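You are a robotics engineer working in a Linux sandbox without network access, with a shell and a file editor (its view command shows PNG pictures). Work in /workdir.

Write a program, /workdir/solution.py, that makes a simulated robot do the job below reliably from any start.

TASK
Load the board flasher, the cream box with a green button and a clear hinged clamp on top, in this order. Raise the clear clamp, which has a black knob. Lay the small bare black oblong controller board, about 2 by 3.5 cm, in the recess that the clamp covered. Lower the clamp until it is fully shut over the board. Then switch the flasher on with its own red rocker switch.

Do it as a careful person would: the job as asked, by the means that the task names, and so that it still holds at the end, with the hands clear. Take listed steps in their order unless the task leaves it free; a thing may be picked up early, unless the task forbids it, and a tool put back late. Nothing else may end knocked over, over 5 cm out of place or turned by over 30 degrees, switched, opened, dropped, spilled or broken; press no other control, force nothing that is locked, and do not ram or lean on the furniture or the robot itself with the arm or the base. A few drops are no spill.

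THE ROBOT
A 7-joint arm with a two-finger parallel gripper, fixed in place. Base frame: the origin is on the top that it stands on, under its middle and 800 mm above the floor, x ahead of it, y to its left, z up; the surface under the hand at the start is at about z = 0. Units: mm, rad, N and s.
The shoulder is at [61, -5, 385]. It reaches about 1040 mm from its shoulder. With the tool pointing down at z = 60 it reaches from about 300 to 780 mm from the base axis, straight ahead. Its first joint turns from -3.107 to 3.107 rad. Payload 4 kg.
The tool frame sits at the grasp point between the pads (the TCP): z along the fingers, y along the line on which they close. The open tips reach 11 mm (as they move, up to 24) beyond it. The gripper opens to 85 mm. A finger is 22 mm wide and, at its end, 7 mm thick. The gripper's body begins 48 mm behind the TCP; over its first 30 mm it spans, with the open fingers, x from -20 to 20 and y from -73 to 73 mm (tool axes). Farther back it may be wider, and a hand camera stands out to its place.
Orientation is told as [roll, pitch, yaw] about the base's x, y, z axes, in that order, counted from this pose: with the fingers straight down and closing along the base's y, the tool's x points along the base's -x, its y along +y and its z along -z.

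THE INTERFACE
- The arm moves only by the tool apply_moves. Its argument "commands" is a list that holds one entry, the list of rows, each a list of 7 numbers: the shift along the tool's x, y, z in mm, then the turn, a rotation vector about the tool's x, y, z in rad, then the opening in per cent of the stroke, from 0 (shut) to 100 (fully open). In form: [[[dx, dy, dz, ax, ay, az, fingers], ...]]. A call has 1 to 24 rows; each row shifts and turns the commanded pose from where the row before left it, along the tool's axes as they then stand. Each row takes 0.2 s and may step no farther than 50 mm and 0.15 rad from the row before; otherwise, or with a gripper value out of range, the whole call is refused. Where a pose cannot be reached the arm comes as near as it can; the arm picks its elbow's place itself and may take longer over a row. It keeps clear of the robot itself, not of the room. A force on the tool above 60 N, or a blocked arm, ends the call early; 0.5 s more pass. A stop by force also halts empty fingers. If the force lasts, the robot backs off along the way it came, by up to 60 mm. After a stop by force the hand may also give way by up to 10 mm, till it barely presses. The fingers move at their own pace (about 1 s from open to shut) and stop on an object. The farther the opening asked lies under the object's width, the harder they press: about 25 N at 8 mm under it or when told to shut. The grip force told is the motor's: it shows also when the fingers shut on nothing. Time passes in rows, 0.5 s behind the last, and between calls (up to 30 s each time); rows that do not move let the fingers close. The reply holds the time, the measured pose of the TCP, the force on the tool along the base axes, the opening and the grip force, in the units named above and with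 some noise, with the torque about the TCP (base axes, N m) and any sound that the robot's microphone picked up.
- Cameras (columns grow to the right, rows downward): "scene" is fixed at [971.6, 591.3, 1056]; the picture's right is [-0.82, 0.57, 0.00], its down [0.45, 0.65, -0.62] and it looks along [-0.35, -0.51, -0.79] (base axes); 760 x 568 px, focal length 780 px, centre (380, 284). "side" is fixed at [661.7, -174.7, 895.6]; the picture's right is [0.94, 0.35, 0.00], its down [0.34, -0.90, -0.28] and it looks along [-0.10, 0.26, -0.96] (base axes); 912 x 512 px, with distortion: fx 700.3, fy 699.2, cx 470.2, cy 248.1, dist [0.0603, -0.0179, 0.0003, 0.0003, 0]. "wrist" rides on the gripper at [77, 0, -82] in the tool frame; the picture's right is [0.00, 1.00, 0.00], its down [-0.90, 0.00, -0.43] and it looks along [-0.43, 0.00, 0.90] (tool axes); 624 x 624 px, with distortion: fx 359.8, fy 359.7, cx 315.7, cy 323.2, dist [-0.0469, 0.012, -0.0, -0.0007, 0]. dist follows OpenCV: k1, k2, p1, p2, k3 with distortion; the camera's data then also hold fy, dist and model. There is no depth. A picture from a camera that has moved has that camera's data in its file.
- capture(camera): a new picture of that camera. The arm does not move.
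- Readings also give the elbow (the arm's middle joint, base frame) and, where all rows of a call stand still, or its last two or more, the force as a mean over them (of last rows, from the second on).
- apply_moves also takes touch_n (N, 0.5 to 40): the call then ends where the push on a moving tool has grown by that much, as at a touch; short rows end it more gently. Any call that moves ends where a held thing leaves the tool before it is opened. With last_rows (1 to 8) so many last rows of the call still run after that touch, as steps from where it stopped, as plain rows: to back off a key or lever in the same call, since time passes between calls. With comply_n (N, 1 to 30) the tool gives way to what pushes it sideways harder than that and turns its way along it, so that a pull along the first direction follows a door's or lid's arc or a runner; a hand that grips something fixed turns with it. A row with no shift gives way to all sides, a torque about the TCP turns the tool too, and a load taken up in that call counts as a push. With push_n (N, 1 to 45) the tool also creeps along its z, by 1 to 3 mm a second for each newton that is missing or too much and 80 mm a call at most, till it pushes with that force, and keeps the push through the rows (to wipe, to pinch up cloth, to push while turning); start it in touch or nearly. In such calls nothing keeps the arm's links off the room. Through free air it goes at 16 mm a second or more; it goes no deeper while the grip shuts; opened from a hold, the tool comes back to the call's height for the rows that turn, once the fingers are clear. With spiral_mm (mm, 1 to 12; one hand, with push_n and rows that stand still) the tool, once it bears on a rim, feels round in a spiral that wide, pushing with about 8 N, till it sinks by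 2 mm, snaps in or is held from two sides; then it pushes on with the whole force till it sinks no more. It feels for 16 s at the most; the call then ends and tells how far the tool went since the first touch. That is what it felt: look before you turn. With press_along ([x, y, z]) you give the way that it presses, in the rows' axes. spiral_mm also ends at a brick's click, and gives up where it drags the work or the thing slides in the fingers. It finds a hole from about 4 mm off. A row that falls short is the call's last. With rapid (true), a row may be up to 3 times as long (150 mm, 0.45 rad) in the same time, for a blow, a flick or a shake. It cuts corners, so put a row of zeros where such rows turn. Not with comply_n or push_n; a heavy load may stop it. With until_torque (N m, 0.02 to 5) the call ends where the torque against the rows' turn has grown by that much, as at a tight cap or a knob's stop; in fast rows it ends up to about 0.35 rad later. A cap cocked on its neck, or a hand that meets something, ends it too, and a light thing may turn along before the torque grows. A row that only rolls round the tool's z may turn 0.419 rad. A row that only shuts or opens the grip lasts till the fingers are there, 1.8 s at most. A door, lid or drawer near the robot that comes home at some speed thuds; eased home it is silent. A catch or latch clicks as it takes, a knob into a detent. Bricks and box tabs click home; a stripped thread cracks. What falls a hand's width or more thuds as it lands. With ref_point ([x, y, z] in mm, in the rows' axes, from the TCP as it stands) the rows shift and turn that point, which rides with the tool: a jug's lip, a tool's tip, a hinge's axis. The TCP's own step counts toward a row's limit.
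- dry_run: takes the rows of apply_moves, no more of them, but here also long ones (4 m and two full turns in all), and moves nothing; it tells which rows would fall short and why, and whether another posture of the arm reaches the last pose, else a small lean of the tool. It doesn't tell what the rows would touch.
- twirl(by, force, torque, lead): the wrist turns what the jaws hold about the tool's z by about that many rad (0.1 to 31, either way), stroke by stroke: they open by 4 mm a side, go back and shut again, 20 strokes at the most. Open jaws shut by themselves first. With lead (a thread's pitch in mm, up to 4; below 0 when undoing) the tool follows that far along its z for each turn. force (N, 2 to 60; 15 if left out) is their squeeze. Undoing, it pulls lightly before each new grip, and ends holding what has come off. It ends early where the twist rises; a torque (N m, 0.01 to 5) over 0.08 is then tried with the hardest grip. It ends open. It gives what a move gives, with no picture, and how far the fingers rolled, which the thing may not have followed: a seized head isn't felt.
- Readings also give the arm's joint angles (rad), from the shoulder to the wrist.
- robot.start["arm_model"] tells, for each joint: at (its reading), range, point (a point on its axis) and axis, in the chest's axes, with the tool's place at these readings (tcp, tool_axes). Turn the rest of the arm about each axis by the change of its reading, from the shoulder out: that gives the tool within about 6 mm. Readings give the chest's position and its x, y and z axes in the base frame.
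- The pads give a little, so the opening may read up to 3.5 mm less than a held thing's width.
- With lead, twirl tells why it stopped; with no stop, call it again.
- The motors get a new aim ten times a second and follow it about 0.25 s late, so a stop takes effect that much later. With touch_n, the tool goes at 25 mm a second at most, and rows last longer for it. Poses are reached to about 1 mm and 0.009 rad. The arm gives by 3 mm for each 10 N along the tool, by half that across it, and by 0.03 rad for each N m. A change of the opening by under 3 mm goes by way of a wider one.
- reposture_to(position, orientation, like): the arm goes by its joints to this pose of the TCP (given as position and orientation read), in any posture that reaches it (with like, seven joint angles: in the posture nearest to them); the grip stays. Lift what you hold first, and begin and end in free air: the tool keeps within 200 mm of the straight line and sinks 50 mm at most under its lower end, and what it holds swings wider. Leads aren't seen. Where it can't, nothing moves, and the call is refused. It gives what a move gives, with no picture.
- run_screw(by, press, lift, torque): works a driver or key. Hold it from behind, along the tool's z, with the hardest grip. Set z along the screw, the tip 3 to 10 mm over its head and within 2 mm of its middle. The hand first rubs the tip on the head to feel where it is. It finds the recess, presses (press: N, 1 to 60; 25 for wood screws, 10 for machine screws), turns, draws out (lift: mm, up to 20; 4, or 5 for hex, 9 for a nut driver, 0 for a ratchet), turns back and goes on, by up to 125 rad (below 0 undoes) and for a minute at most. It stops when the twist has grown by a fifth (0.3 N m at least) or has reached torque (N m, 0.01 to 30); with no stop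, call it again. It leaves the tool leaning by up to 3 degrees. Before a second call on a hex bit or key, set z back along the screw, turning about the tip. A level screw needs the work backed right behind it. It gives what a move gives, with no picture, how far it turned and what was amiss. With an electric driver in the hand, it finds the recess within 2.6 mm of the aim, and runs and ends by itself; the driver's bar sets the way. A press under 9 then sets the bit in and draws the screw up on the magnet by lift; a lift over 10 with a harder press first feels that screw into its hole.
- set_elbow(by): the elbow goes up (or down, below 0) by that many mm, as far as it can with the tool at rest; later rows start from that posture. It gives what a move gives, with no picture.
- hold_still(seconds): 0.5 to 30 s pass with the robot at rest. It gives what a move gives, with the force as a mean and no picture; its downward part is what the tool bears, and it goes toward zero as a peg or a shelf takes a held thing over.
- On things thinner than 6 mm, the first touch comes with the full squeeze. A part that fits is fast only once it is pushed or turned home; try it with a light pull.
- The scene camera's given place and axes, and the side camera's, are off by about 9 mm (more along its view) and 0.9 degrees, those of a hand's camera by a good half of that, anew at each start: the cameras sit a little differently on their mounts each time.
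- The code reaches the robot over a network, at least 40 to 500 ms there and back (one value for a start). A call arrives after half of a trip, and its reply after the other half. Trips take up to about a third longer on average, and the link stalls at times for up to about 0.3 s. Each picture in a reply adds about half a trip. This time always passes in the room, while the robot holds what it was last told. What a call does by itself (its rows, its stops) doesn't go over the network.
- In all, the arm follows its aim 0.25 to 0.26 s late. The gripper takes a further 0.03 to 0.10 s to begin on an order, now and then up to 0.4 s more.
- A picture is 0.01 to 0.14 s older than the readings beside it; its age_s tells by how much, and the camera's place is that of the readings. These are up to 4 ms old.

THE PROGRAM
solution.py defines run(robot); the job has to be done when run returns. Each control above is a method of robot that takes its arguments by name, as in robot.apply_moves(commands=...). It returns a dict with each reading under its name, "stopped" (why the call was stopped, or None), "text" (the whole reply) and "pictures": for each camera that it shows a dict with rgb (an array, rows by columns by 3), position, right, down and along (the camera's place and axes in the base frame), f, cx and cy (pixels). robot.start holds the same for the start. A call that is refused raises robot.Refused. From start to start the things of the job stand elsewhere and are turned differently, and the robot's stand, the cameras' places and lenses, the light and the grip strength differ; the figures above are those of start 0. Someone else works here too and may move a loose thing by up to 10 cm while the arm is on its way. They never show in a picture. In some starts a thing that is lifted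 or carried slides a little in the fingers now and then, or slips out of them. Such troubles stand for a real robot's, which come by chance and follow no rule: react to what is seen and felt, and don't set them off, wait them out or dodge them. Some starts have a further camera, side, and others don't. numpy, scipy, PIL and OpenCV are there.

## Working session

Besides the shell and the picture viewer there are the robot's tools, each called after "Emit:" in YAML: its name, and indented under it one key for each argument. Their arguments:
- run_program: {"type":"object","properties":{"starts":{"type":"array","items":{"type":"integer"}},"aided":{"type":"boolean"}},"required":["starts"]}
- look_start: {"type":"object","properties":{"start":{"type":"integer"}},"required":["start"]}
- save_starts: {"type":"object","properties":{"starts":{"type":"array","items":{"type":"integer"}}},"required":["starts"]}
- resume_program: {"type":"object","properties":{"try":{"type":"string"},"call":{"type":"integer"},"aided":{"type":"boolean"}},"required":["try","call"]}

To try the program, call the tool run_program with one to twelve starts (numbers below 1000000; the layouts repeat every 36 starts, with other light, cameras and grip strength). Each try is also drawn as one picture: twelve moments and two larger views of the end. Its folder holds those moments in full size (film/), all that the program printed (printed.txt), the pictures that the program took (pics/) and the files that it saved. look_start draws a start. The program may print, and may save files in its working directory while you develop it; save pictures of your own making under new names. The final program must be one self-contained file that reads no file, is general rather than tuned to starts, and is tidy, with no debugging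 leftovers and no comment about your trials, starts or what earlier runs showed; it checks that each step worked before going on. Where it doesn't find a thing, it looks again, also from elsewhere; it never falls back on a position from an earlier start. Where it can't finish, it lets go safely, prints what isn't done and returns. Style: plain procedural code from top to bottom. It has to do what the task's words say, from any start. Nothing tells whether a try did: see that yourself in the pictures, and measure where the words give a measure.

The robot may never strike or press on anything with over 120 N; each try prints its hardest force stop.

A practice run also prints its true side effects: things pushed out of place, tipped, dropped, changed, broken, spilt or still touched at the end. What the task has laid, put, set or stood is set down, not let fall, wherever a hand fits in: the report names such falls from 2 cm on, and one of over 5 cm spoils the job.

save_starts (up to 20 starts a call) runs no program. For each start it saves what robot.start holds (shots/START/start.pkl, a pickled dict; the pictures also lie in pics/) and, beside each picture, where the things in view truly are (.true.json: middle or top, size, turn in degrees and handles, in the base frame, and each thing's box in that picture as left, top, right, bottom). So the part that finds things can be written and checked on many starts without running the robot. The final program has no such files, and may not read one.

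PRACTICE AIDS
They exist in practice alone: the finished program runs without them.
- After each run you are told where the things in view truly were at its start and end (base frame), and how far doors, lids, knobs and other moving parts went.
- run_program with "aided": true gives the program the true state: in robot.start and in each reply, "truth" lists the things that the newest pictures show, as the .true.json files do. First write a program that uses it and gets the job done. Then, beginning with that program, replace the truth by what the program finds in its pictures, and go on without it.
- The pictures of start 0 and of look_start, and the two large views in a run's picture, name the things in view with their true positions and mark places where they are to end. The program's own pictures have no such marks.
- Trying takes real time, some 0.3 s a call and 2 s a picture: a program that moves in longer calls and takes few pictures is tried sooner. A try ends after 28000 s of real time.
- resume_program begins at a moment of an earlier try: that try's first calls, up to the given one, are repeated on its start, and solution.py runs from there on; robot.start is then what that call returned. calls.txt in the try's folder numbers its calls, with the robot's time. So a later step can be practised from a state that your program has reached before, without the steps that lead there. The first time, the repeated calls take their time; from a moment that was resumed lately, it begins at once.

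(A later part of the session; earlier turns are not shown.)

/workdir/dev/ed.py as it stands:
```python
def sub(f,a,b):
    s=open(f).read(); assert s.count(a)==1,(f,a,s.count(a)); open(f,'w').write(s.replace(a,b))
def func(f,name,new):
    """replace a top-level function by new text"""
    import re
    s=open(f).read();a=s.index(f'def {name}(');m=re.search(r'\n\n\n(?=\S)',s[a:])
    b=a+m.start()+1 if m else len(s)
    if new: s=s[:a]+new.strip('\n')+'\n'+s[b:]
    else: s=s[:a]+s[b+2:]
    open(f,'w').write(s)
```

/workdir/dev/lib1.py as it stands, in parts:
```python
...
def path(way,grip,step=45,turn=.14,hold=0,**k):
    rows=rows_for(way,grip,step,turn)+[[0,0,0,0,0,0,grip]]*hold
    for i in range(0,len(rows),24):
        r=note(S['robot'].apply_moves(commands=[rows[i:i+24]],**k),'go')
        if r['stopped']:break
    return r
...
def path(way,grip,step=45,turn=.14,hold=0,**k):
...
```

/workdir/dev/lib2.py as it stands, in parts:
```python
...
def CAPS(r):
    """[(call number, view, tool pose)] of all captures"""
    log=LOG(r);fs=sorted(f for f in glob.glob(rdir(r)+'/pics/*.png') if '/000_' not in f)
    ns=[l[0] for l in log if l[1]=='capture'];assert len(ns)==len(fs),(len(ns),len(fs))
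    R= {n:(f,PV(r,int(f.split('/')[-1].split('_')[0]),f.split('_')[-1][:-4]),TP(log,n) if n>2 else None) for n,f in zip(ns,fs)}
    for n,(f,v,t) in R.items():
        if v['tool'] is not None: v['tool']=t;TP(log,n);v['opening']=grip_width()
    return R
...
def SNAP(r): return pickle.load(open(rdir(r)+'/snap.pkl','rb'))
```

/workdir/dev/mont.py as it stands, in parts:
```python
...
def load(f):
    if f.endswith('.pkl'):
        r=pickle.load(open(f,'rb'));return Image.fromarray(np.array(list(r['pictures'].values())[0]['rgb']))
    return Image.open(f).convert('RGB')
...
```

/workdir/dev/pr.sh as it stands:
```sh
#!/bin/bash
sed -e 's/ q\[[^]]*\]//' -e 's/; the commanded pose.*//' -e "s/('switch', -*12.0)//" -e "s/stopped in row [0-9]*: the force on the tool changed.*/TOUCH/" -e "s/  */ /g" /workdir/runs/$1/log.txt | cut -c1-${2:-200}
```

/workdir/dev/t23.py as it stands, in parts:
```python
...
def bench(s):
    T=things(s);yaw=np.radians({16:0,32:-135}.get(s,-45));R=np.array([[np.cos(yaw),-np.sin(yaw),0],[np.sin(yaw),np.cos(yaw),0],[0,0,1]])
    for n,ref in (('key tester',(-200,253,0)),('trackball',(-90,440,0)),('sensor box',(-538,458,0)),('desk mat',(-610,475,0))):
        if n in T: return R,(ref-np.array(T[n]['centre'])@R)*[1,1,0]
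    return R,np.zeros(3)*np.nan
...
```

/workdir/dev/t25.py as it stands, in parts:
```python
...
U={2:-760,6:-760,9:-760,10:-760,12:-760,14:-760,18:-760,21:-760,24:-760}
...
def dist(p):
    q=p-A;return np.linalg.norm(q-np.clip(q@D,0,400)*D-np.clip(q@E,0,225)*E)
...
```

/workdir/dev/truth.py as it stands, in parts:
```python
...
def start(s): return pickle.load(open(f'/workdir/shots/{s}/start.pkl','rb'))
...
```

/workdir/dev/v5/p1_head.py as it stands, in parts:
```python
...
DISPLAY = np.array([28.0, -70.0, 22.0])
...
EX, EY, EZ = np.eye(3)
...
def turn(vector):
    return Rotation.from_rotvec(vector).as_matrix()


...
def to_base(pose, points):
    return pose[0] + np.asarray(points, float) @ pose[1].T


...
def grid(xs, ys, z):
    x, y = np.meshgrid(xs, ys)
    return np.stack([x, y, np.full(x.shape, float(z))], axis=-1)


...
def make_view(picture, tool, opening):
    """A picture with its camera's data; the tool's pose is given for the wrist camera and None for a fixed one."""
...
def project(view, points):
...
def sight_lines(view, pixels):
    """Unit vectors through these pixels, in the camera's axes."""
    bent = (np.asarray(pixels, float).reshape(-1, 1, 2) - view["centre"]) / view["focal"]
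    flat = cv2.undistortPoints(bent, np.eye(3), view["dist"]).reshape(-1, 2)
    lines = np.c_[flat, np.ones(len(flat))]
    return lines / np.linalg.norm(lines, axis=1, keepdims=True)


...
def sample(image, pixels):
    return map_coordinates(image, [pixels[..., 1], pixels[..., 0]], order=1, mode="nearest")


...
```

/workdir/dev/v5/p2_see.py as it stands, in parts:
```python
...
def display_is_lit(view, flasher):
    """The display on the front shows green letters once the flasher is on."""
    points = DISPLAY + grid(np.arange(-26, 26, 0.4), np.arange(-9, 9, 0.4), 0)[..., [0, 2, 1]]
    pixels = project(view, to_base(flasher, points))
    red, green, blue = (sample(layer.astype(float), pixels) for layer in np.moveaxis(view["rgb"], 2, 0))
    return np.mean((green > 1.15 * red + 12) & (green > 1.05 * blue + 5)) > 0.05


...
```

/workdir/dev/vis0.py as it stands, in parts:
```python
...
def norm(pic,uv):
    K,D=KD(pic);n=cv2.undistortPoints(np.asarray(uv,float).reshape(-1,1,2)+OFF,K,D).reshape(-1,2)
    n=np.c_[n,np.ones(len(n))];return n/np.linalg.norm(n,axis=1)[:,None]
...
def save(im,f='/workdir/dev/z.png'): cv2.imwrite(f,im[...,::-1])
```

```bash
cd /workdir && cat dev/t23.py | head -40; cat > dev/t33.py <<'E'
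import sys;sys.argv=['x','none'];sys.path.insert(0,'dev')
exec(open('dev/t25.py').read().split("for d in sorted")[0])
for s in range(36):
    st=pickle.load(open(f'shots/{s}/start.pkl','rb'));R,off=bench(s)
    if s in U: off=np.array([U[s],0,0.])
    p=np.array(st['position']);w=p+[0,0,312];el=np.array(st['elbow'])
    d=min(dist(q@R+off) for q in [p+t*(w-p) for t in np.linspace(0,1,6)]+[w+t*(el-w) for t in np.linspace(0,1,6)])
    print(s,p.round(),'bench',(p@R+off).round(),'base in bench',off.round(),'yaw',round(np.degrees(np.arctan2(R[1,0],R[0,0]))),'lamp dist',round(d))
E
python3 dev/t33.py; ./dev/pr.sh 019_start68 150 | head -12
```

```text
import pickle,numpy as np,glob,json
np.set_printoptions(precision=1,suppress=True)
REF={}
def things(s):
    out={}
    for f in glob.glob(f'shots/{s}/pics/*.true.json'):
        d=json.load(open(f))
        for t in (d if isinstance(d,list) else d.get('things',[])): out.setdefault(t['name'],t)
    return out
def bench(s):
    T=things(s);yaw=np.radians({16:0,32:-135}.get(s,-45));R=np.array([[np.cos(yaw),-np.sin(yaw),0],[np.sin(yaw),np.cos(yaw),0],[0,0,1]])
    for n,ref in (('key tester',(-200,253,0)),('trackball',(-90,440,0)),('sensor box',(-538,458,0)),('desk mat',(-610,475,0))):
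        if n in T: return R,(ref-np.array(T[n]['centre'])@R)*[1,1,0]
    return R,np.zeros(3)*np.nan
def tri(obs):
    A=np.zeros((3,3));b=np.zeros(3);L=[]
    for s,(x,y) in obs.items():
        p=pickle.load(open(f'shots/{s}/start.pkl','rb'))['pictures']['scene'];R,off=bench(s)
        d=(np.array(p['along'])+np.array(p['right'])*(x/.6-p['cx'])/p['f']+np.array(p['down'])*(y/.6-p['cy'])/p['f'])@R;d/=np.linalg.norm(d)
        o=np.array(p['position'])@R+off;P=np.eye(3)-np.outer(d,d);A+=P;b+=P@o;L.append((P,o))
    X=np.linalg.solve(A,b);return X,[round(np.linalg.norm(P@(X-o))) for P,o in L]
if __name__=='__main__':
    print(tri({0:(42,203),3:(77,212),4:(111,110),28:(77,123),16:(204,80)}))
    print(tri({0:(100,92),3:(185,40)}))
    for s in range(36):
        R,off=bench(s);T=things(s);f=T.get('flasher nest',T.get('board flasher'));sw=T.get('flasher switch')
        c=np.array(f.get('top',f.get('centre')))
        print(s,'robot',off[:2],'nest',(c@R+off)[:2],'yaw',round((f['yaw']-np.degrees(np.arctan2(R[1,0],R[0,0]))+180)%360-180),'board',(np.array(T['controller board']['centre'])@R+off)[:2] if 'controller board' in T else '')
0 [ 523. -148.  302.] bench [-335.  265.  302.] base in bench [-810.   -0.   -0.] yaw -45 lamp dist 354
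1 [ 389. -274.  284.] bench [-392.   81.  284.] base in bench [-860.   -0.   -0.] yaw -45 lamp dist 527
2 [544.  17. 258.] bench [-388.  396.  258.] base in bench [-760.    0.    0.] yaw -45 lamp dist 311
3 [ 504. -136.  348.] bench [-308.  260.  348.] base in bench [-760.   -0.   -0.] yaw -45 lamp dist 333
4 [350. 284. 260.] bench [-564.  448.  260.] base in bench [-610.   -0.   -0.] yaw -45 lamp dist 392
5 [ 489. -236.  336.] bench [-296.  178.  336.] base in bench [-810.   -0.   -0.] yaw -45 lamp dist 385
6 [485. -52. 357.] bench [-381.  306.  357.] base in bench [-760.    0.    0.] yaw -45 lamp dist 349
7 [ 324. -332.  280.] bench [-397.   -6.  280.] base in bench [-860.   -0.   -0.] yaw -45 lamp dist 593
8 [457. 213. 354.] bench [-638.  474.  354.] base in bench [-810.    1.   -0.] yaw -45 lamp dist 422
9 [557. -70. 313.] bench [-317.  345.  313.] base in bench [-760.    0.    0.] yaw -45 lamp dist 283
10 [542.  42. 270.] bench [-407.  413.  270.] base in bench [-760.    0.    0.] yaw -45 lamp dist 308
11 [ 531. -116.  270.] bench [-303.  294.  270.] base in bench [-760.   -0.   -0.] yaw -45 lamp dist 321
12 [522. -80. 326.] bench [-334.  312.  326.] base in bench [-760.    0.    0.] yaw -45 lamp dist 316
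13 [381. 387. 341.] bench [-764.  543.  341.] base in bench [-760.   -0.   -0.] yaw -45 lamp dist 511
14 [541. -52. 287.] bench [-341.  345.  287.] base in bench [-760.    0.    0.] yaw -45 lamp dist 305
15 [402. 243. 294.] bench [-748.  455.  294.] base in bench [-860.   -0.   -0.] yaw -45 lamp dist 533
16 [375. 393. 262.] bench [-235.  393.  262.] base in bench [-610.    0.   -0.] yaw 0 lamp dist 216
17 [482. -98. 359.] bench [-350.  271.  359.] base in bench [-760.   -0.   -0.] yaw -45 lamp dist 353
18 [538.  76. 306.] bench [-433.  434.  306.] base in bench [-760.    0.    0.] yaw -45 lamp dist 300
19 [ 521. -155.  340.] bench [-282.  259.  340.] base in bench [-760.   -0.   -0.] yaw -45 lamp dist 317
20 [508. 192. 359.] bench [-586.  495.  359.] base in bench [-810.   -0.   -0.] yaw -45 lamp dist 366
21 [536.  86. 270.] bench [-442.  440.  270.] base in bench [-760.    0.    0.] yaw -45 lamp dist 312
22 [521. 155. 319.] bench [-501.  478.  319.] base in bench [-760.   -0.   -0.] yaw -45 lamp dist 314
23 [452. 259. 267.] bench [-673.  502.  267.] base in bench [-809.   -0.   -0.] yaw -45 lamp dist 452
24 [568. -48. 267.] bench [-324.  368.  267.] base in bench [-760.    0.    0.] yaw -45 lamp dist 286
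25 [518. 135. 298.] bench [-590.  461.  298.] base in bench [-860.   -0.   -0.] yaw -45 lamp dist 395
26 [479. 201. 351.] bench [-614.  482.  351.] base in bench [-810.    1.   -0.] yaw -45 lamp dist 397
27 [ 487. -241.  321.] bench [-295.  174.  321.] base in bench [-810.   -0.   -0.] yaw -45 lamp dist 388
28 [ 406. -338.  350.] bench [-335.   48.  350.] base in bench [-860.   -0.   -0.] yaw -45 lamp dist 504
29 [420. 193. 310.] bench [-650.  434.  310.] base in bench [-810.    1.   -0.] yaw -45 lamp dist 457
30 [ 492. -237.  268.] bench [-345.  181.  268.] base in bench [-860.   -0.   -0.] yaw -45 lamp dist 428
31 [449.  99. 367.] bench [-562.  387.  367.] base in bench [-810.   -0.   -0.] yaw -45 lamp dist 416
32 [ 281. -250.  269.] bench [-32. 376. 269.] base in bench [-9.  0. -0.] yaw -135 lamp dist 104
33 [ 528. -130.  337.] bench [-345.  281.  337.] base in bench [-810.   -0.   -0.] yaw -45 lamp dist 344
34 [386. 181. 295.] bench [-715.  401.  295.] base in bench [-860.   -0.   -0.] yaw -45 lamp dist 531
35 [ 426. -302.  303.] bench [-246.   87.  303.] base in bench [-760.   -0.   -0.] yaw -45 lamp dist 421
>> raise_clamp
>> find_flasher
 #1 capture taken
 #2 capture taken
 = spot_flasher (0.808 [ 628.38 -270.2 0. ] rpy [ 0. 0. 54.])
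 #3 t7.1 [607.8, -161.2, 215.0] [0.101, -0.037, -1.657] F[-0.1, 0.1, -0.1] w85.1 
 #4 t10.4 [634.1, -244.2, 160.8] [0.141, 0.04, -2.255] F[0.32, -0.47, -0.21] w85.1 
 #5 capture taken
 #6 t15.4 [608.4, -250.5, 237.8] [0.0, 0.44, 2.719] F[0.2, 0.07, -0.09] w85.1 
 #7 capture taken
 #8 t18.7 [578.6, -237.5, 142.2] [-0.002, 0.743, 2.718] F[0.32, -0.24, -0.39] w85.1 
 #9 capture taken
```

View /workdir/runs/026_start104/pics/000_side.png

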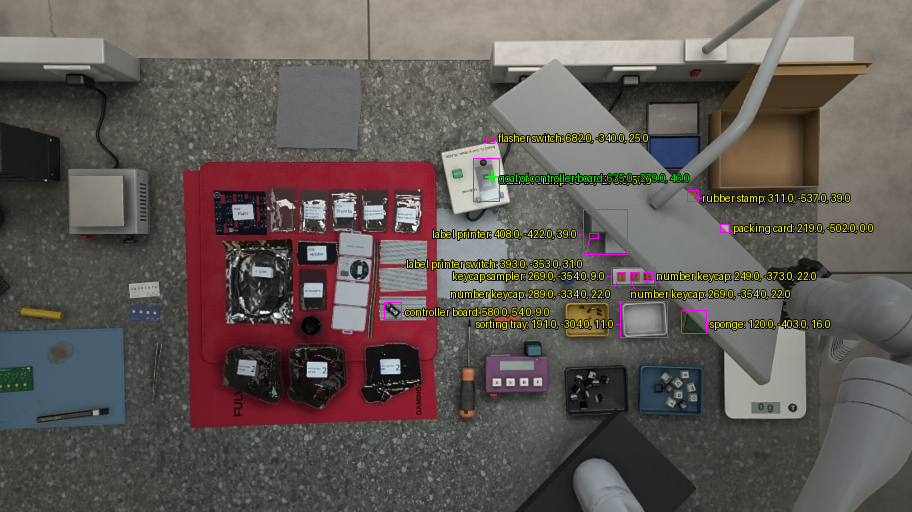

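Emit:
save_starts:
  starts: [140,176,212,248,284,320,356,392,428,464,500,536,124,160,196,232,268,304,340,376]

```text
shots/140: start.pkl, pics/000_scene.true.json, pics/000_wrist.true.json, pics/000_side.true.json
shots/176: start.pkl, pics/000_scene.true.json, pics/000_wrist.true.json, pics/000_side.true.json
shots/212: start.pkl, pics/000_scene.true.json, pics/000_wrist.true.json, pics/000_side.true.json
shots/248: start.pkl, pics/000_scene.true.json, pics/000_wrist.true.json, pics/000_side.true.json
shots/284: start.pkl, pics/000_scene.true.json, pics/000_wrist.true.json, pics/000_side.true.json
shots/320: start.pkl, pics/000_scene.true.json, pics/000_wrist.true.json, pics/000_side.true.json
shots/356: start.pkl, pics/000_scene.true.json, pics/000_wrist.true.json, pics/000_side.true.json
shots/392: start.pkl, pics/000_scene.true.json, pics/000_wrist.true.json, pics/000_side.true.json
shots/428: start.pkl, pics/000_scene.true.json, pics/000_wrist.true.json, pics/000_side.true.json
shots/464: start.pkl, pics/000_scene.true.json, pics/000_wrist.true.json, pics/000_side.true.json
shots/500: start.pkl, pics/000_scene.true.json, pics/000_wrist.true.json, pics/000_side.true.json
shots/536: start.pkl, pics/000_scene.true.json, pics/000_wrist.true.json, pics/000_side.true.json
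shots/124: start.pkl, pics/000_scene.true.json, pics/000_wrist.true.json, pics/000_side.true.json
shots/160: start.pkl, pics/000_scene.true.json, pics/000_wrist.true.json, pics/000_side.true.json
shots/196: start.pkl, pics/000_scene.true.json, pics/000_wrist.true.json, pics/000_side.true.json
shots/232: start.pkl, pics/000_scene.true.json, pics/000_wrist.true.json, pics/000_side.true.json
shots/268: start.pkl, pics/000_scene.true.json, pics/000_wrist.true.json, pics/000_side.true.json
shots/304: start.pkl, pics/000_scene.true.json, pics/000_wrist.true.json, pics/000_side.true.json
shots/340: start.pkl, pics/000_scene.true.json, pics/000_wrist.true.json, pics/000_side.true.json
shots/376: start.pkl, pics/000_scene.true.json, pics/000_wrist.true.json, pics/000_side.true.json
```

```bash
cd /workdir && ./dev/pr.sh 025_start92 170 | tail -22; ls runs/025_start92/pics/*.png | tail -3
```

```text
 #69 t145.8 [847.9, -85.5, 87.6] [-0.059, 0.225, 2.293] F[-0.7, -2.1, 0.2] w13.5 
 #70 t147.2 [847.9, -86.1, 85.4] [-0.061, 0.227, 2.293] F[-0.5, -2.6, 0.7] w13.5 heard: click
 #71 t148.8 [847.6, -84.7, 84.6] [-0.061, 0.227, 2.293] F[0.15, -0.64, 0.53] w28.4 
 #72 t150.1 [846.8, -85.0, 119.6] [-0.061, 0.227, 2.293] F[-0.7, 0.0, -0.5] w28.4 
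>> find_flasher
 #73 t155.2 [830.2, -26.4, 205.8] [0.175, 0.068, -2.012] F[0.01, 0.22, 0.25] w85.1 
 #74 capture taken
 #75 t159.2 [811.1, -61.7, 237.8] [0.002, 0.442, 3.065] F[0.18, -0.13, 0.04] w85.1 
 #76 capture taken
 #77 t163.2 [824.4, -99.2, 206.4] [-0.178, 0.067, 1.861] F[-0.06, -0.11, -0.09] w85.1 
 #78 capture taken
 = fit_flasher ([834. -71.97 -0.05] rpy [ 0. 0. 45.1] 0.996)
 = clamp_angle (-0.009 1.007)
>> switch_on
 #79 t166.4 [874.5, -157.6, 114.3] [-0.323, 0.19, 2.29] F[0.6, 0.24, -0.34] w85.1 
 #80 capture taken
 = fit_flasher ([834.91 -72.36 -0.05] rpy [ 0. 0. 45.7] 0.948)
 = display_is_lit True
>> let_go
 #81 t168.0 [874.5, -157.6, 114.6] [-0.323, 0.19, 2.29] F[-0.07, 0.08, -0.23] w85.1 
 #82 t169.1 [874.0, -157.3, 131.4] [-0.325, 0.19, 2.29] F[0.5, -0.5, 0.5] w85.1 
mount [-1.92 -7.83 13.19 -0. 0. -0. ] cpu 30.877740341
runs/025_start92/pics/095_wrist.png
runs/025_start92/pics/097_wrist.png
runs/025_start92/pics/100_wrist.png
```

```bash
cd /workdir && sed -i 's/for s in range(36):/for s in [140, 176, 212, 248, 284, 320, 356, 392, 428, 464, 500, 536, 124, 160, 196, 232, 268, 304, 340, 376]:/; s/R,off=bench(s)$/R,off=bench(s%36)/' dev/t33.py && python3 dev/t33.py; python3 - <<'E'
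from PIL import Image
import glob
ims=[]
for s in (92,103,76,88):
    f=sorted(glob.glob(f'/workdir/runs/025_start{s}/pics/*_wrist.png'))
    ims+= [Image.open(f[-1])] if s==92 else [Image.open(f[-2]),Image.open(f[-1])][:2 if s==103 else 0]
W=Image.new('RGB',(624*3,624))
for i,m in enumerate(ims): W.paste(m,(624*i,0))
W.save('/workdir/dev/m0.png')
E
```

```text
140 [ 293. -236.  267.] bench [-50. 374. 267.] base in bench [-9.  0. -0.] yaw -135 lamp dist 117
176 [ 179. -423.  327.] bench [163. 426. 327.] base in bench [-9.  0. -0.] yaw -135 lamp dist 98
212 [540.  64. 348.] bench [-437.  337.  348.] base in bench [-9.  0. -0.] yaw -135 lamp dist 205
248 [ 401. -224.  269.] bench [-135.  443.  269.] base in bench [-9.  0. -0.] yaw -135 lamp dist 123
284 [ 324. -280.  236.] bench [-41. 428. 236.] base in bench [-9.  0. -0.] yaw -135 lamp dist 94
320 [ 296. -455.  292.] bench [103. 532. 292.] base in bench [-9.  0. -0.] yaw -135 lamp dist 34
356 [526.  50. 301.] bench [-417.  336.  301.] base in bench [-9.  0. -0.] yaw -135 lamp dist 167
392 [ 178. -332.  346.] bench [100. 360. 346.] base in bench [-9.  0. -0.] yaw -135 lamp dist 97
428 [521. -91. 315.] bench [-313.  433.  315.] base in bench [-9.  0. -0.] yaw -135 lamp dist 218
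464 [487. 130. 277.] bench [-446.  253.  277.] base in bench [-9.  0. -0.] yaw -135 lamp dist 259
500 [457. 199. 264.] bench [-473.  182.  264.] base in bench [-9.  0. -0.] yaw -135 lamp dist 329
536 [ 350. -507.  285.] bench [102. 606. 285.] base in bench [-9.  0. -0.] yaw -135 lamp dist 68
124 [ 80. 453. 320.] bench [-530.  453.  320.] base in bench [-610.    0.   -0.] yaw 0 lamp dist 351
160 [275. 457. 257.] bench [-335.  457.  257.] base in bench [-610.    0.   -0.] yaw 0 lamp dist 239
196 [526. 136. 339.] bench [-84. 136. 339.] base in bench [-610.    0.   -0.] yaw 0 lamp dist 294
232 [207. 444. 311.] bench [-403.  444.  311.] base in bench [-610.    0.   -0.] yaw 0 lamp dist 272
268 [-98. 449. 280.] bench [-708.  449.  280.] base in bench [-610.    0.   -0.] yaw 0 lamp dist 500
304 [-45. 458. 258.] bench [-655.  458.  258.] base in bench [-610.    0.   -0.] yaw 0 lamp dist 459
340 [414. 209. 263.] bench [-196.  209.  263.] base in bench [-610.    0.   -0.] yaw 0 lamp dist 311
376 [373. 429. 259.] bench [-237.  429.  259.] base in bench [-610.    0.   -0.] yaw 0 lamp dist 197
```

View /workdir/dev/m0.png

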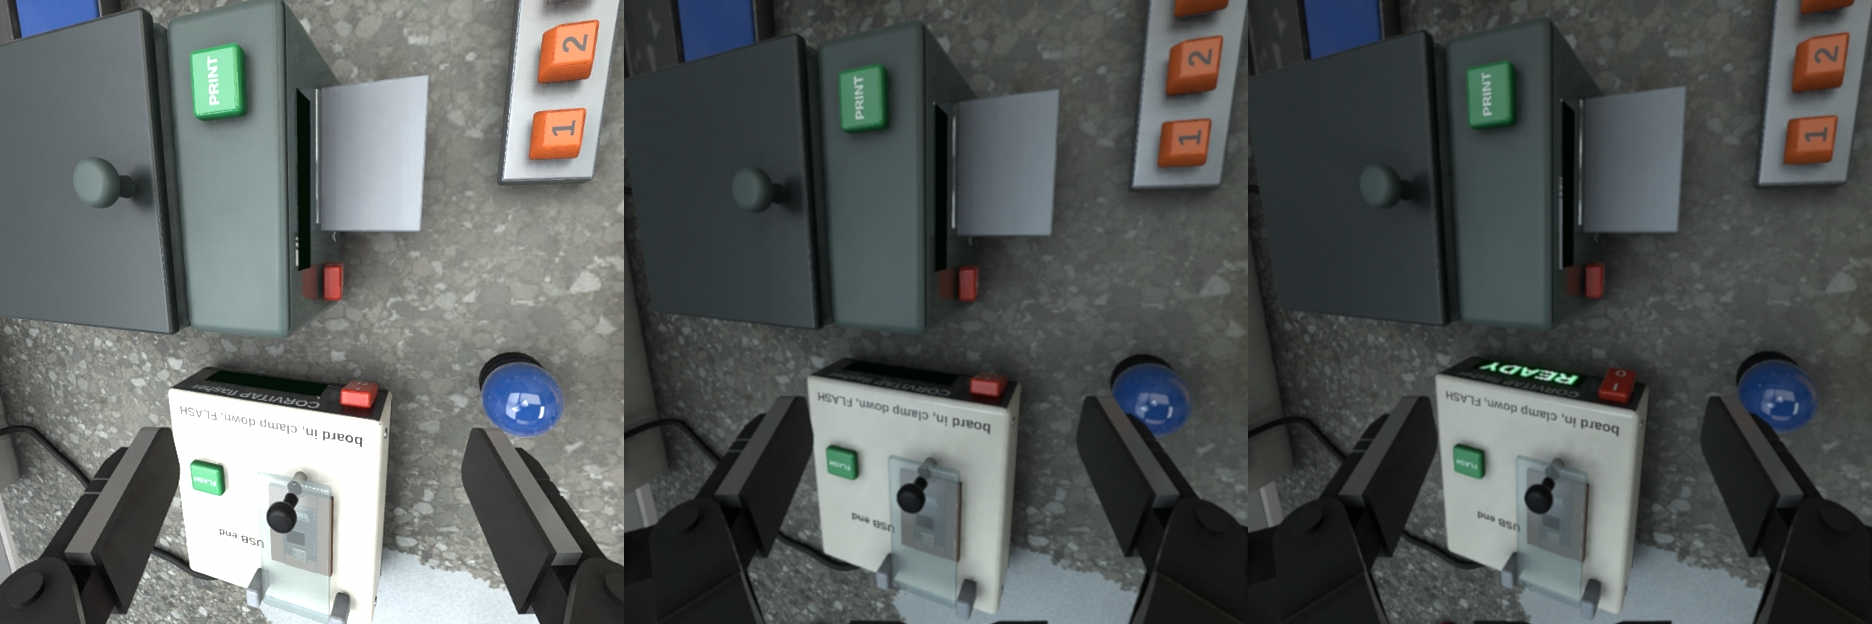

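```bash
cd /workdir && cat dev/lib2.py | head -60; python3 - <<'E'
from PIL import Image
import glob,json
W=Image.new('RGB',(912*2,512*3))
for i,s in enumerate((140,212,320,536,464,392)):
    W.paste(Image.open(f'/workdir/shots/{s}/pics/000_side.png'),(912*(i%2),512*(i//2)))
    print(s,json.load(open(f'/workdir/shots/{s}/pics/000_side.json'))['position'])
W.save('/workdir/dev/m1.png')
E
```

```text
exec(open('/workdir/dev/p1_head.py').read()+open('/workdir/dev/p2_see.py').read()+open('/workdir/dev/p3_move.py').read())
import json,glob,pickle,time,sys
from PIL import Image
np.set_printoptions(precision=2,suppress=True,linewidth=160)
def show(po): return f"{np.round(po[0],2)} rpy {np.round(Rotation.from_matrix(po[1]).as_euler('xyz',degrees=True),2)}"
def rdir(r): return f'/workdir/runs/{r}'
def PV(r,n,cam='wrist'):
    p=json.load(open(f'{rdir(r)}/pics/{n:03d}_{cam}.json'));p['rgb']=np.array(Image.open(f'{rdir(r)}/pics/{n:03d}_{cam}.png').convert('RGB'))
    return make_view(p,(0,0) if cam=='wrist' else None,85)
def LOG(r):
    log,m=pickle.load(open(rdir(r)+'/log.pkl','rb'));state['mount']=m;state['camera_shift']=SNAP(r)[max(SNAP(r))]['camera_shift'] if int(r[:3])>9 else np.zeros(3);return log
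def TP(log,n):
    state['reply']=[l[3] for l in log if l[0]<=n and 'position' in l[3]][-1];return tool_pose()
def CAPS(r):
    """[(call number, view, tool pose)] of all captures"""
    log=LOG(r);fs=sorted(f for f in glob.glob(rdir(r)+'/pics/*.png') if '/000_' not in f)
    ns=[l[0] for l in log if l[1]=='capture'];assert len(ns)==len(fs),(len(ns),len(fs))
    R= {n:(f,PV(r,int(f.split('/')[-1].split('_')[0]),f.split('_')[-1][:-4]),TP(log,n) if n>2 else None) for n,f in zip(ns,fs)}
    for n,(f,v,t) in R.items():
        if v['tool'] is not None: v['tool']=t;TP(log,n);v['opening']=grip_width()
    return R
from mont import mont
def crop(v,pt,half=60,k=5,marks=()):
    c=project(v,np.array(pt,float)).round().astype(int)
    im=Image.fromarray(v['rgb']).crop((c[0]-half,c[1]-half,c[0]+half,c[1]+half)).resize((2*half*k,)*2,Image.BICUBIC)
    a=np.array(im)
    for pts,col in marks:
        px=((project(v,pts)-c+half+.5)*k-.5)*16
        cv2.polylines(a,[px.round().astype(np.int32)],True,col,1,cv2.LINE_AA,4)
    return Image.fromarray(a)
def rect(po,x0,x1,y0,y1,z): return to_base(po,[[x0,y0,z],[x1,y0,z],[x1,y1,z],[x0,y1,z]])
def P(p,r): return np.array(p,float),Rotation.from_euler('xyz',r,degrees=True).as_matrix()

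@functools.cache
def SNAP(r): return pickle.load(open(rdir(r)+'/snap.pkl','rb'))
140 [744.5, -305.4, 955.9]
212 [612.6, -182.2, 996.5]
320 [251.3, 180.7, 1274.5]
536 [217.7, -102.9, 968.5]
464 [310.2, -66.8, 955.2]
392 [451.6, 54.7, 969.9]
```

View /workdir/dev/m1.png

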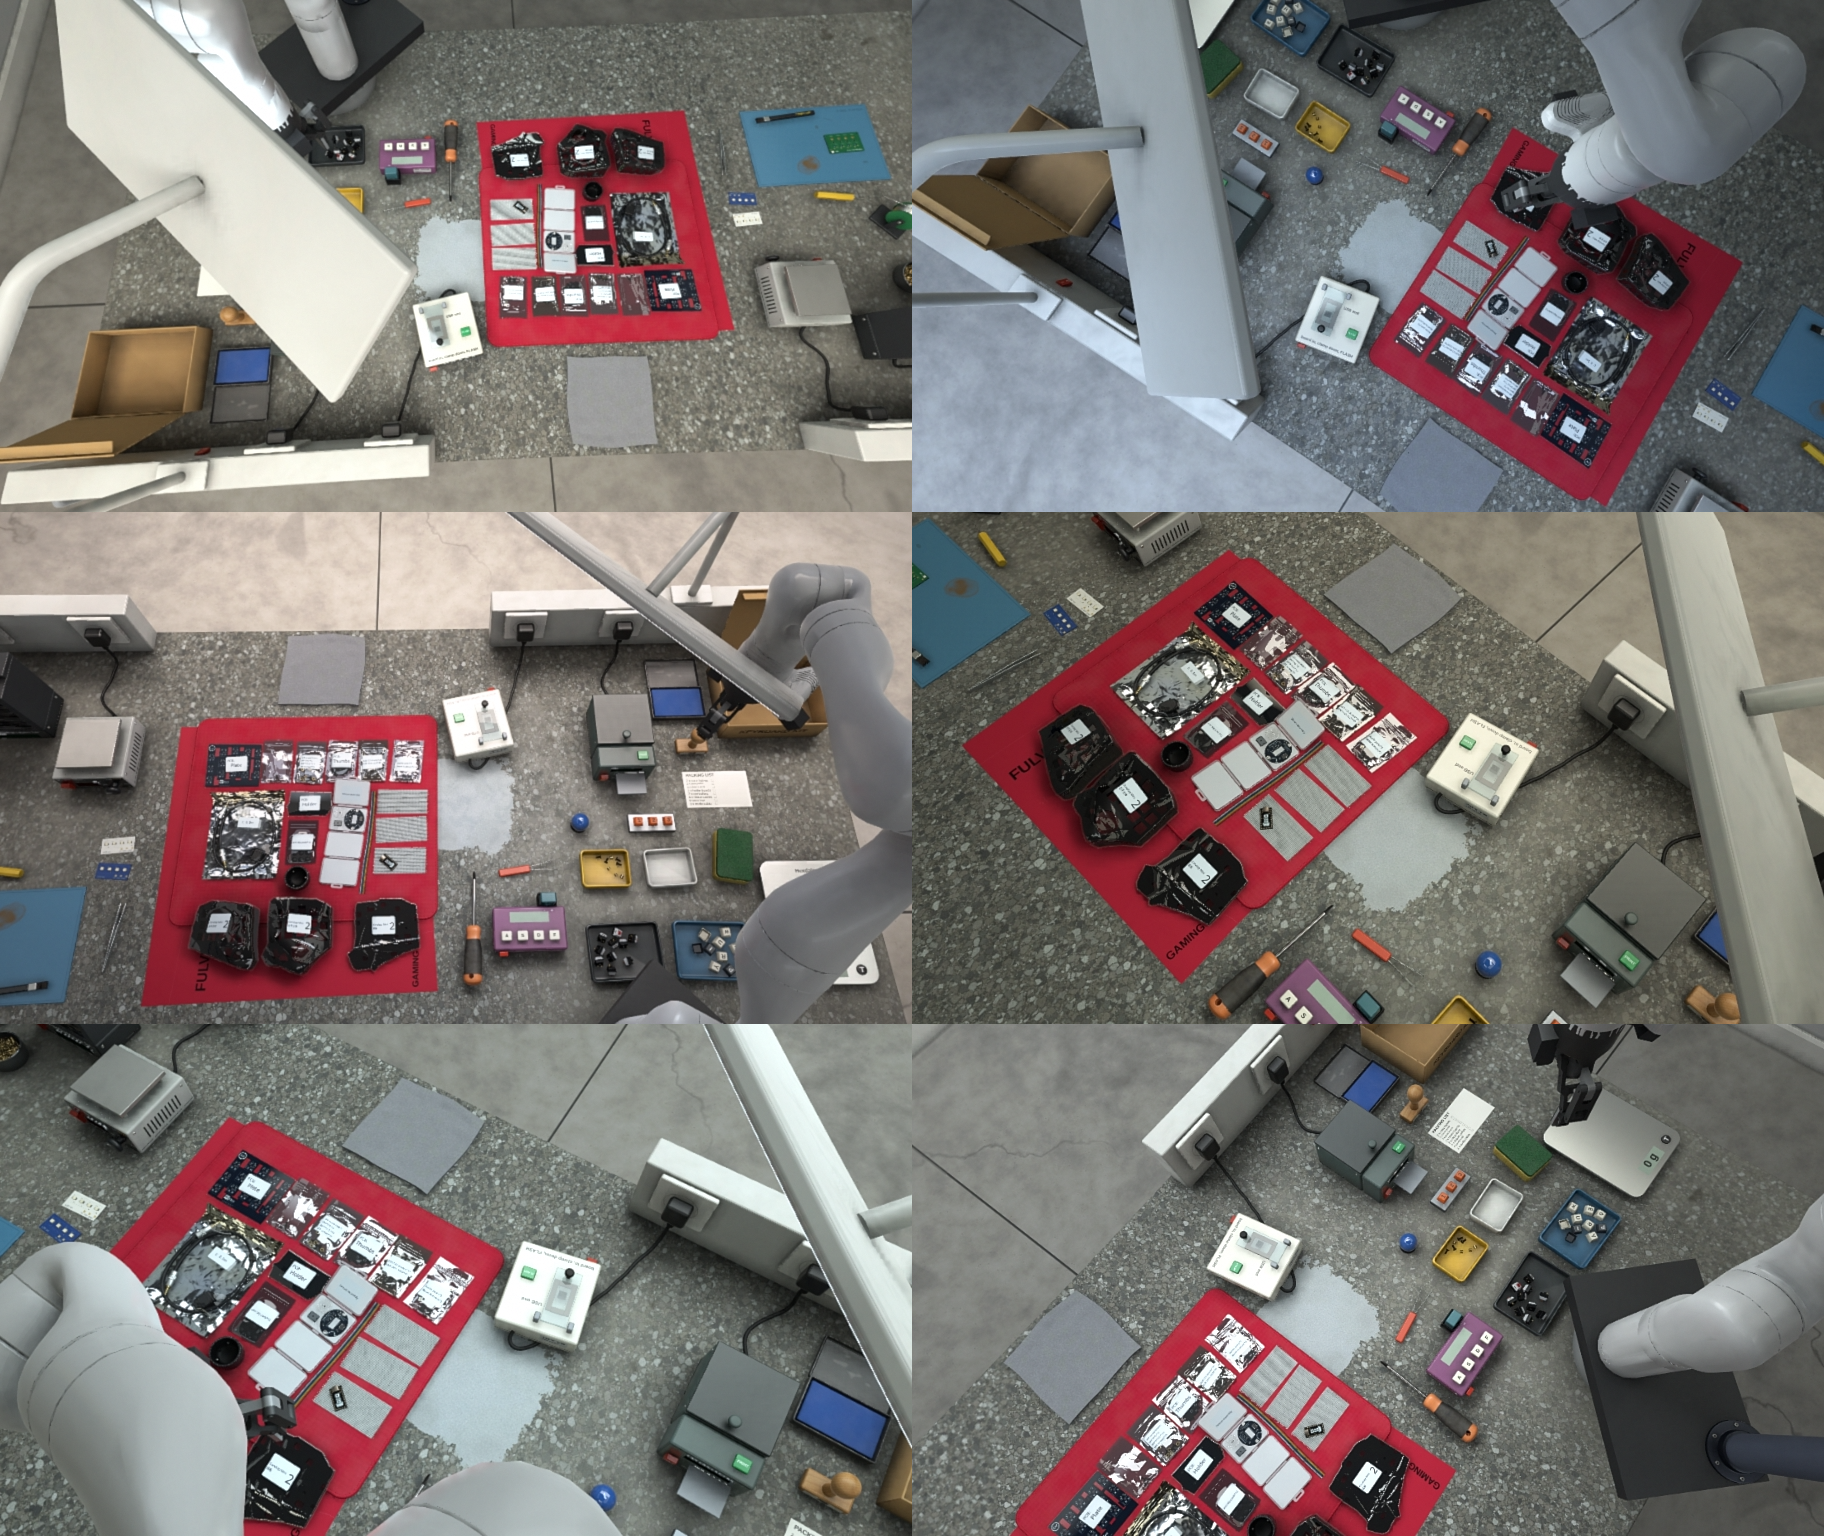

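```bash
cd /workdir && cat > dev/t34.py <<'E'
exec(open('dev/lib2.py').read().replace('from mont import mont',''))
def ray(s,px):
    d=f'shots/{s}/pics' if s!=104 else 'runs/026_start104/pics'
    p=json.load(open(d+'/000_side.json'));p['rgb']=np.zeros((512,912,3),np.uint8);v=make_view(p,None,85)
    return v['pose'][0],sight_lines(v,[px])[0]@v['pose'][1].T
def tri(obs):
    A=np.zeros((3,3));b=np.zeros(3);L=[]
    for s,px in obs.items():
        o,d=ray(s,px);Pm=np.eye(3)-np.outer(d,d);A+=Pm;b+=Pm@o;L.append((Pm,o))
    X=np.linalg.solve(A,b);R=turn(np.radians(-135)*EZ)
    return X.round(),(X@R+[-9,0,0]).round(),[round(np.linalg.norm(Pm@(X-o))) for Pm,o in L]
print('far upper',tri({104:(490,105),140:(415,272),212:(346,393)}))
print('far lower',tri({104:(555,60),140:(333,402),212:(238,395)}))
print('near lower',tri({104:(808,335),140:(67,125)}))
print('near upper',tri({104:(765,384),320:(800,213)}))
print('stem',tri({104:(657,203),140:(197,185),212:(228,136),536:(833,189),464:(866,198)}))
E
python3 dev/t34.py
cat > dev/t35.py <<'E'
import sys;sys.path.insert(0,'/workdir/dev')
from lib2 import *
for d in sorted(glob.glob('/workdir/runs/01[6-9]_*')+glob.glob('/workdir/runs/025_*')):
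    r=d.split('/')[-1]
    try: txt=open(d+'/log.txt').read().split('\n')
    except Exception: continue
    ns=[]
    for i,l in enumerate(txt):
        if 'display_is_lit' in l:
            ns.append((int([x for x in txt[:i] if 'capture' in x][-1].split('#')[1].split()[0]),l.split()[-1]))
    if not ns: continue
    C=CAPS(r);out=[]
    for n,res in ns:
        view=C[n][1];fl=SNAP(r)[n]['flasher']
        points = DISPLAY + grid(np.arange(-26, 26, 0.4), np.arange(-9, 9, 0.4), 0)[..., [0, 2, 1]]
        pixels = project(view, to_base(fl, points))
        red, green, blue = (sample(layer.astype(float), pixels) for layer in np.moveaxis(view["rgb"], 2, 0))
        g=(green > 1.15 * red + 12) & (green > 1.05 * blue + 5)
        out.append(f"{res} old {g.mean():.3f} new {np.mean(g&(green>90)):.3f} p90 {np.percentile(green,90):.0f}")
    print(r,*out,sep=' | ')
E
python3 dev/t35.py
```

```text
far upper (array([ 665., -278.,  641.]), array([-283.,  667.,  641.]), [5, 1, 4])
far lower (array([ 663., -407.,  513.]), array([-189.,  757.,  513.]), [7, 3, 6])
near lower (array([ 119., -418.,  411.]), array([203., 380., 411.]), [10, 10])
near upper (array([ 215., -277.,  625.]), array([ 35., 348., 625.]), [3, 3])
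stem (array([ 446., -346.,  578.]), array([-79., 560., 578.]), [1, 3, 5, 10, 5])
019_start39 | False old 0.000 new 0.000 p90 16 | True old 0.783 new 0.331 p90 228
019_start41 | False old 0.000 new 0.000 p90 20 | True old 0.676 new 0.100 p90 254
019_start43 | False old 0.000 new 0.000 p90 17 | True old 0.697 new 0.204 p90 231
019_start44 | False old 0.000 new 0.000 p90 15 | True old 0.664 new 0.223 p90 251
019_start50 | False old 0.000 new 0.000 p90 24 | True old 0.728 new 0.344 p90 246
019_start52 | False old 0.000 new 0.000 p90 32 | True old 0.521 new 0.161 p90 226
019_start53 | False old 0.000 new 0.000 p90 43 | True old 0.788 new 0.395 p90 229
019_start55 | False old 0.000 new 0.000 p90 8 | True old 0.783 new 0.288 p90 250
019_start62 | False old 0.000 new 0.000 p90 13 | True old 0.585 new 0.128 p90 220
019_start65 | False old 0.000 new 0.000 p90 21 | True old 0.699 new 0.356 p90 221
019_start68 | False old 0.000 new 0.000 p90 12 | True old 0.593 new 0.157 p90 229
025_start103 | False old 0.000 new 0.000 p90 12 | True old 0.775 new 0.470 p90 210
025_start72 | False old 0.000 new 0.000 p90 15 | True old 0.750 new 0.156 p90 249
025_start74 | False old 0.000 new 0.000 p90 10 | True old 0.683 new 0.154 p90 236
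025_start76 | False old 0.000 new 0.000 p90 20 | True old 0.617 new 0.142 p90 241
025_start78 | False old 0.000 new 0.000 p90 14 | True old 0.567 new 0.103 p90 248
025_start81 | False old 0.000 new 0.000 p90 27 | True old 0.734 new 0.184 p90 223
025_start82 | False old 0.000 new 0.000 p90 10 | True old 0.685 new 0.238 p90 234
025_start87 | False old 0.000 new 0.000 p90 26 | True old 0.587 new 0.147 p90 255
025_start88 | False old 0.000 new 0.000 p90 19 | True old 0.668 new 0.146 p90 252
025_start92 | True old 0.197 new 0.000 p90 36
```

```bash
cd /workdir/dev && python3 - <<'E'
exec(open('ed.py').read())
sub('p2_see.py','''    """The display on the front shows green letters once the flasher is on."""''','''    """The display on the front shows bright green letters once the flasher is on."""''')
sub('p2_see.py',"return np.mean((green > 1.15 * red + 12) & (green > 1.05 * blue + 5)) > 0.05","return np.mean((green > 90) & (green > 1.15 * red + 12) & (green > 1.05 * blue + 5)) > 0.03")
E
./pr2.sh 025_start81 '>> pick_board' 'is_seated False' 150 | head -48; echo; ./pr2.sh 025_start107 '>> pick_board' 'is_seated False' 150 | head -48
```

```text
>> pick_board
 #32 t82.7 [505.0, 19.8, 65.1] [-0.004, -0.066, -2.227] F[0.18, 0.09, -0.36] w13.1 
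 #33 capture taken
 = fit_board ([515.07 32.83 6.82] rpy [ 0.3 0.8 142.8] 0.842)
 = fit_board ([515.07 32.83 6.82] rpy [ 0.3 0.8 142.8] 0.842)
 #34 t85.7 [504.8, 19.0, 41.6] [-0.004, -0.066, -2.227] F[0.11, -0.13, -0.12] w13.1 
 #35 t88.0 [504.9, 19.6, 33.0] [-0.004, -0.066, -2.227] F[-0.6, 0.3, 0.8] w13.1 TOUCH
 #36 t89.2 [505.2, 19.6, 32.6] [-0.002, -0.064, -2.227] F[-0.46, -0.03, 3.35] w13.1 
 #37 t95.2 [505.2, 19.2, 33.0] [-0.005, -0.068, -2.222] F[0.16, -0.08, 3.73] w8.6 
 #38 t96.4 [505.1, 20.3, 56.2] [-0.005, -0.07, -2.222] F[-0.3, -0.2, -0.6] w8.6 
 #39 capture taken
 = fit_board ([515.49 34.18 31.81] rpy [ -0.1 0.1 142.9] 0.850)
 = board_in_hand [19.01 -0.04 23.12] rpy [175.9 -0.5 -90.2]
>> lay_board
 #40 t102.7 [733.0, 29.4, 98.8] [-0.073, -0.047, 1.466] F[0.2, -0.1, 0.3] w8.6 
 #41 t105.5 [812.4, 33.8, 100.9] [-0.009, -0.143, 0.566] F[0.16, 0.06, -0.23] w8.6 
 #42 capture taken
 = fit_flasher ([799.38 24.52 -0.13] rpy [ 0. 0. -57.1] 0.848)
 = fit_flasher ([799.9 24.57 -0.13] rpy [ 0. 0. -57.5] 0.760)
 = fit_board ([798.4 24.91 75.21] rpy [ 5.6 -0.6 -57.8] 0.821)
 = board_in_hand [20.08 0.21 23.06] rpy [177.4 0.1 -89.9]
 #43 t108.0 [814.2, 34.5, 82.0] [-0.005, -0.124, 0.574] F[0.16, 0.01, -0.31] w8.6 
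 #44 capture taken
 = fit_flasher ([800.25 24.7 -0.13] rpy [ 0. 0. -57.5] 0.725)
 = fit_board ([800.04 25.34 56.64] rpy [ 4.7 -0.3 -57.2] 0.821)
 = board_in_hand [19.87 0.11 23.08] rpy [177.6 0. -90. ]
 #45 t109.9 [814.1, 34.6, 76.9] [-0.005, -0.124, 0.572] F[0.04, 0.54, 0.34] w8.6 
 #46 t111.1 [815.6, 34.5, 77.2] [-0.003, -0.118, 0.567] F[0.08, 0.02, -0.02] w8.6 
 = lined up [-0.03 0.12 0.16] rpy [0.2 0.1 0. ]
 #47 t112.3 [815.9, 34.3, 75.0] [-0.005, -0.118, 0.567] F[0.4, -0.2, 2.3] w8.6 
 #48 t113.7 [814.5, 33.8, 74.9] [-0.005, -0.12, 0.567] F[1.0, 0.6, 2.9] w8.6 
 #49 t115.1 [814.7, 33.6, 73.5] [-0.005, -0.119, 0.567] F[0.25, -0.08, 0.89] w13.2 
 #50 t116.5 [814.4, 32.9, 114.0] [-0.005, -0.12, 0.567] F[0.9, 0.1, -0.5] w13.2 
 #51 capture taken
 #52 t117.9 [782.3, 84.9, 113.9] [-0.007, -0.12, 0.569] F[-0.8, -0.2, 0.1] w13.2 
 #53 capture taken
 #54 t119.2 [815.1, 34.2, 113.9] [-0.005, -0.12, 0.567] F[-0.6, 0.8, 0.5] w13.2 
 = fit_flasher ([799.94 24.48 -0.13] rpy [ 0. 0. -57.6] 0.583)
 = fit_board ([801.12 25.17 46.9 ] rpy [ 1.6 0.7 -56.9] 0.839)
 = fit_board ([800.91 25.03 47.28] rpy [ 1.6 0.6 -57. ] 0.828)
 = board_on_flasher [ 0.05 1.12 47.41] rpy [1.6 0.6 0.6]
 = is_seated False
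>> pick_board
 #66 t158.7 [814.8, 34.0, 105.3] [0.0, -0.126, 0.571] F[0.4, -1.1, 0.3] w13.6 
 #67 t159.9 [815.3, 34.1, 106.3] [0.0, -0.126, 0.573] F[-0.03, -0.27, -0.05] w13.6 
 #68 capture taken
 = fit_board ([801.42 25.53 46.47] rpy [ 2.7 0.4 -57. ] 0.857)
 = fit_board ([801.42 25.53 46.46] rpy [ 2.7 0.4 -57. ] 0.857)

>> pick_board
 #34 t82.4 [468.4, 61.8, 63.3] [0.0, 0.047, -3.028] F[-0.15, 0.42, -0.29] w13.4 
 #35 t83.6 [467.8, 62.8, 62.0] [0.0, 0.049, -3.034] F[-0.08, 0.11, -0.3] w13.4 
 #36 capture taken
 = fit_board ([474.94 64.75 8.15] rpy [-0.2 1. 96.3] 0.904)
 = fit_board ([474.96 64.75 8.2 ] rpy [-0.2 1.1 96.4] 0.905)
 #37 t87.0 [468.9, 63.6, 42.5] [0.0, 0.049, -3.034] F[0.1, 0.38, -0.17] w13.4 
 #38 t89.3 [468.6, 64.2, 32.8] [0.0, 0.049, -3.034] F[-0.3, -0.1, 0.6] w13.4 TOUCH
 #39 t90.5 [469.0, 64.0, 32.4] [0.0, 0.049, -3.034] F[-0.43, 0.55, 3.3] w13.4 
 #40 t92.0 [468.9, 63.8, 32.9] [-0.002, 0.05, -3.034] F[0.16, 0.29, 4.0] w8.9 
 #41 t93.2 [468.2, 63.4, 56.8] [0.0, 0.05, -3.034] F[0.2, -0.3, -0.2] w8.9 
 #42 capture taken
 = fit_board ([474.31 63.88 32.62] rpy [-1. 0.6 96.2] 0.929)
 = board_in_hand [ 4.91 0.18 24.46] rpy [-178.1 -0.6 -90.1]
>> lay_board
 #43 t98.1 [809.1, 85.6, 97.7] [-0.083, 0.089, 1.859] F[0.21, 0.07, -0.05] w8.9 
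 #44 t99.3 [808.8, 84.9, 99.6] [-0.083, 0.089, 1.859] F[-0.22, 0.11, 0.2] w8.9 
 #45 capture taken
 = fit_flasher ([813.37 76.95 -0.16] rpy [ 0. 0. 17.3] 0.943)
 = fit_flasher ([813.32 77.51 -0.16] rpy [ 0. 0. 17.1] 0.803)
 = fit_board ([812.68 78. 75.76] rpy [-3.5 -4.1 17.1] 0.930)
 = board_in_hand [ 5.57 0.27 24.49] rpy [-178.4 -0.6 -90.2]
 #46 t101.9 [808.0, 86.0, 81.2] [-0.077, 0.084, 1.869] F[-0.26, 0.09, -0.2] w8.9 
 #47 capture taken
 = fit_flasher ([813.51 77.44 -0.16] rpy [ 0. 0. 17.] 0.758)
 = fit_board ([812.2 79.17 57.35] rpy [-3.1 -3.9 17.5] 0.931)
 = board_in_hand [ 5.73 -0.12 24.5 ] rpy [-178.2 -0.5 -90.1]
 #48 t103.7 [808.1, 85.2, 77.2] [-0.077, 0.084, 1.869] F[-0.02, -0.41, 0.06] w8.9 
 #49 t104.9 [809.0, 84.7, 75.9] [-0.082, 0.077, 1.867] F[-0.1, -0.05, 0.07] w8.9 
 #50 t106.1 [808.2, 85.1, 76.2] [-0.082, 0.077, 1.867] F[-0.33, 0.35, -0.04] w8.9 
 #51 t107.4 [808.5, 85.5, 75.5] [-0.075, 0.084, 1.86] F[-0.05, -0.08, 0.06] w8.9 
 #52 t108.6 [809.4, 85.5, 75.5] [-0.082, 0.077, 1.869] F[0.41, 0.0, 0.05] w8.9 
 #53 t109.8 [809.4, 85.7, 75.7] [-0.082, 0.077, 1.869] F[0.38, -0.02, -0.1] w8.9 
 #54 t111.0 [808.9, 85.0, 76.1] [-0.075, 0.084, 1.861] F[0.23, -0.08, -0.02] w8.9 
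 #55 t112.2 [808.7, 85.3, 76.3] [-0.082, 0.077, 1.859] F[-0.4, 0.05, -0.17] w8.9 
 #56 t113.5 [808.8, 85.5, 76.5] [-0.082, 0.077, 1.86] F[0.2, -0.12, 0.12] w8.9 
 = lined up [-0.18 0.04 -0.47] rpy [ 0.1 -0.1 0.3]
 #57 t114.5 [809.0, 85.7, 75.4] [-0.082, 0.077, 1.86] F[0.5, -0.1, 1.8] w8.9 
 #58 t115.9 [808.9, 83.1, 73.9] [-0.082, 0.077, 1.859] F[0.9, 0.3, 0.3] w8.9 
 #59 t117.3 [808.9, 82.9, 74.0] [-0.082, 0.077, 1.867] F[0.36, 0.15, 0.4] w14.1 
 #60 t118.7 [809.2, 84.1, 113.6] [-0.082, 0.077, 1.867] F[0.3, 0.7, -0.4] w14.1 
 #61 capture taken
 #62 t120.5 [753.2, 65.0, 114.5] [-0.082, 0.082, 1.869] F[0.1, 0.4, -1.0] w14.1 
 #63 capture taken
 #64 t122.3 [811.0, 83.9, 114.2] [-0.082, 0.082, 1.869] F[0.0, -0.1, -0.2] w14.1 
 = fit_flasher ([813.27 77.44 -0.16] rpy [ 0. 0. 17.] 0.610)
 = fit_board ([813.02 77.14 47.5 ] rpy [-4.9 1.3 17.4] 0.896)
 = fit_board ([813.01 77.09 48. ] rpy [-5.5 0.9 17.3] 0.884)
```

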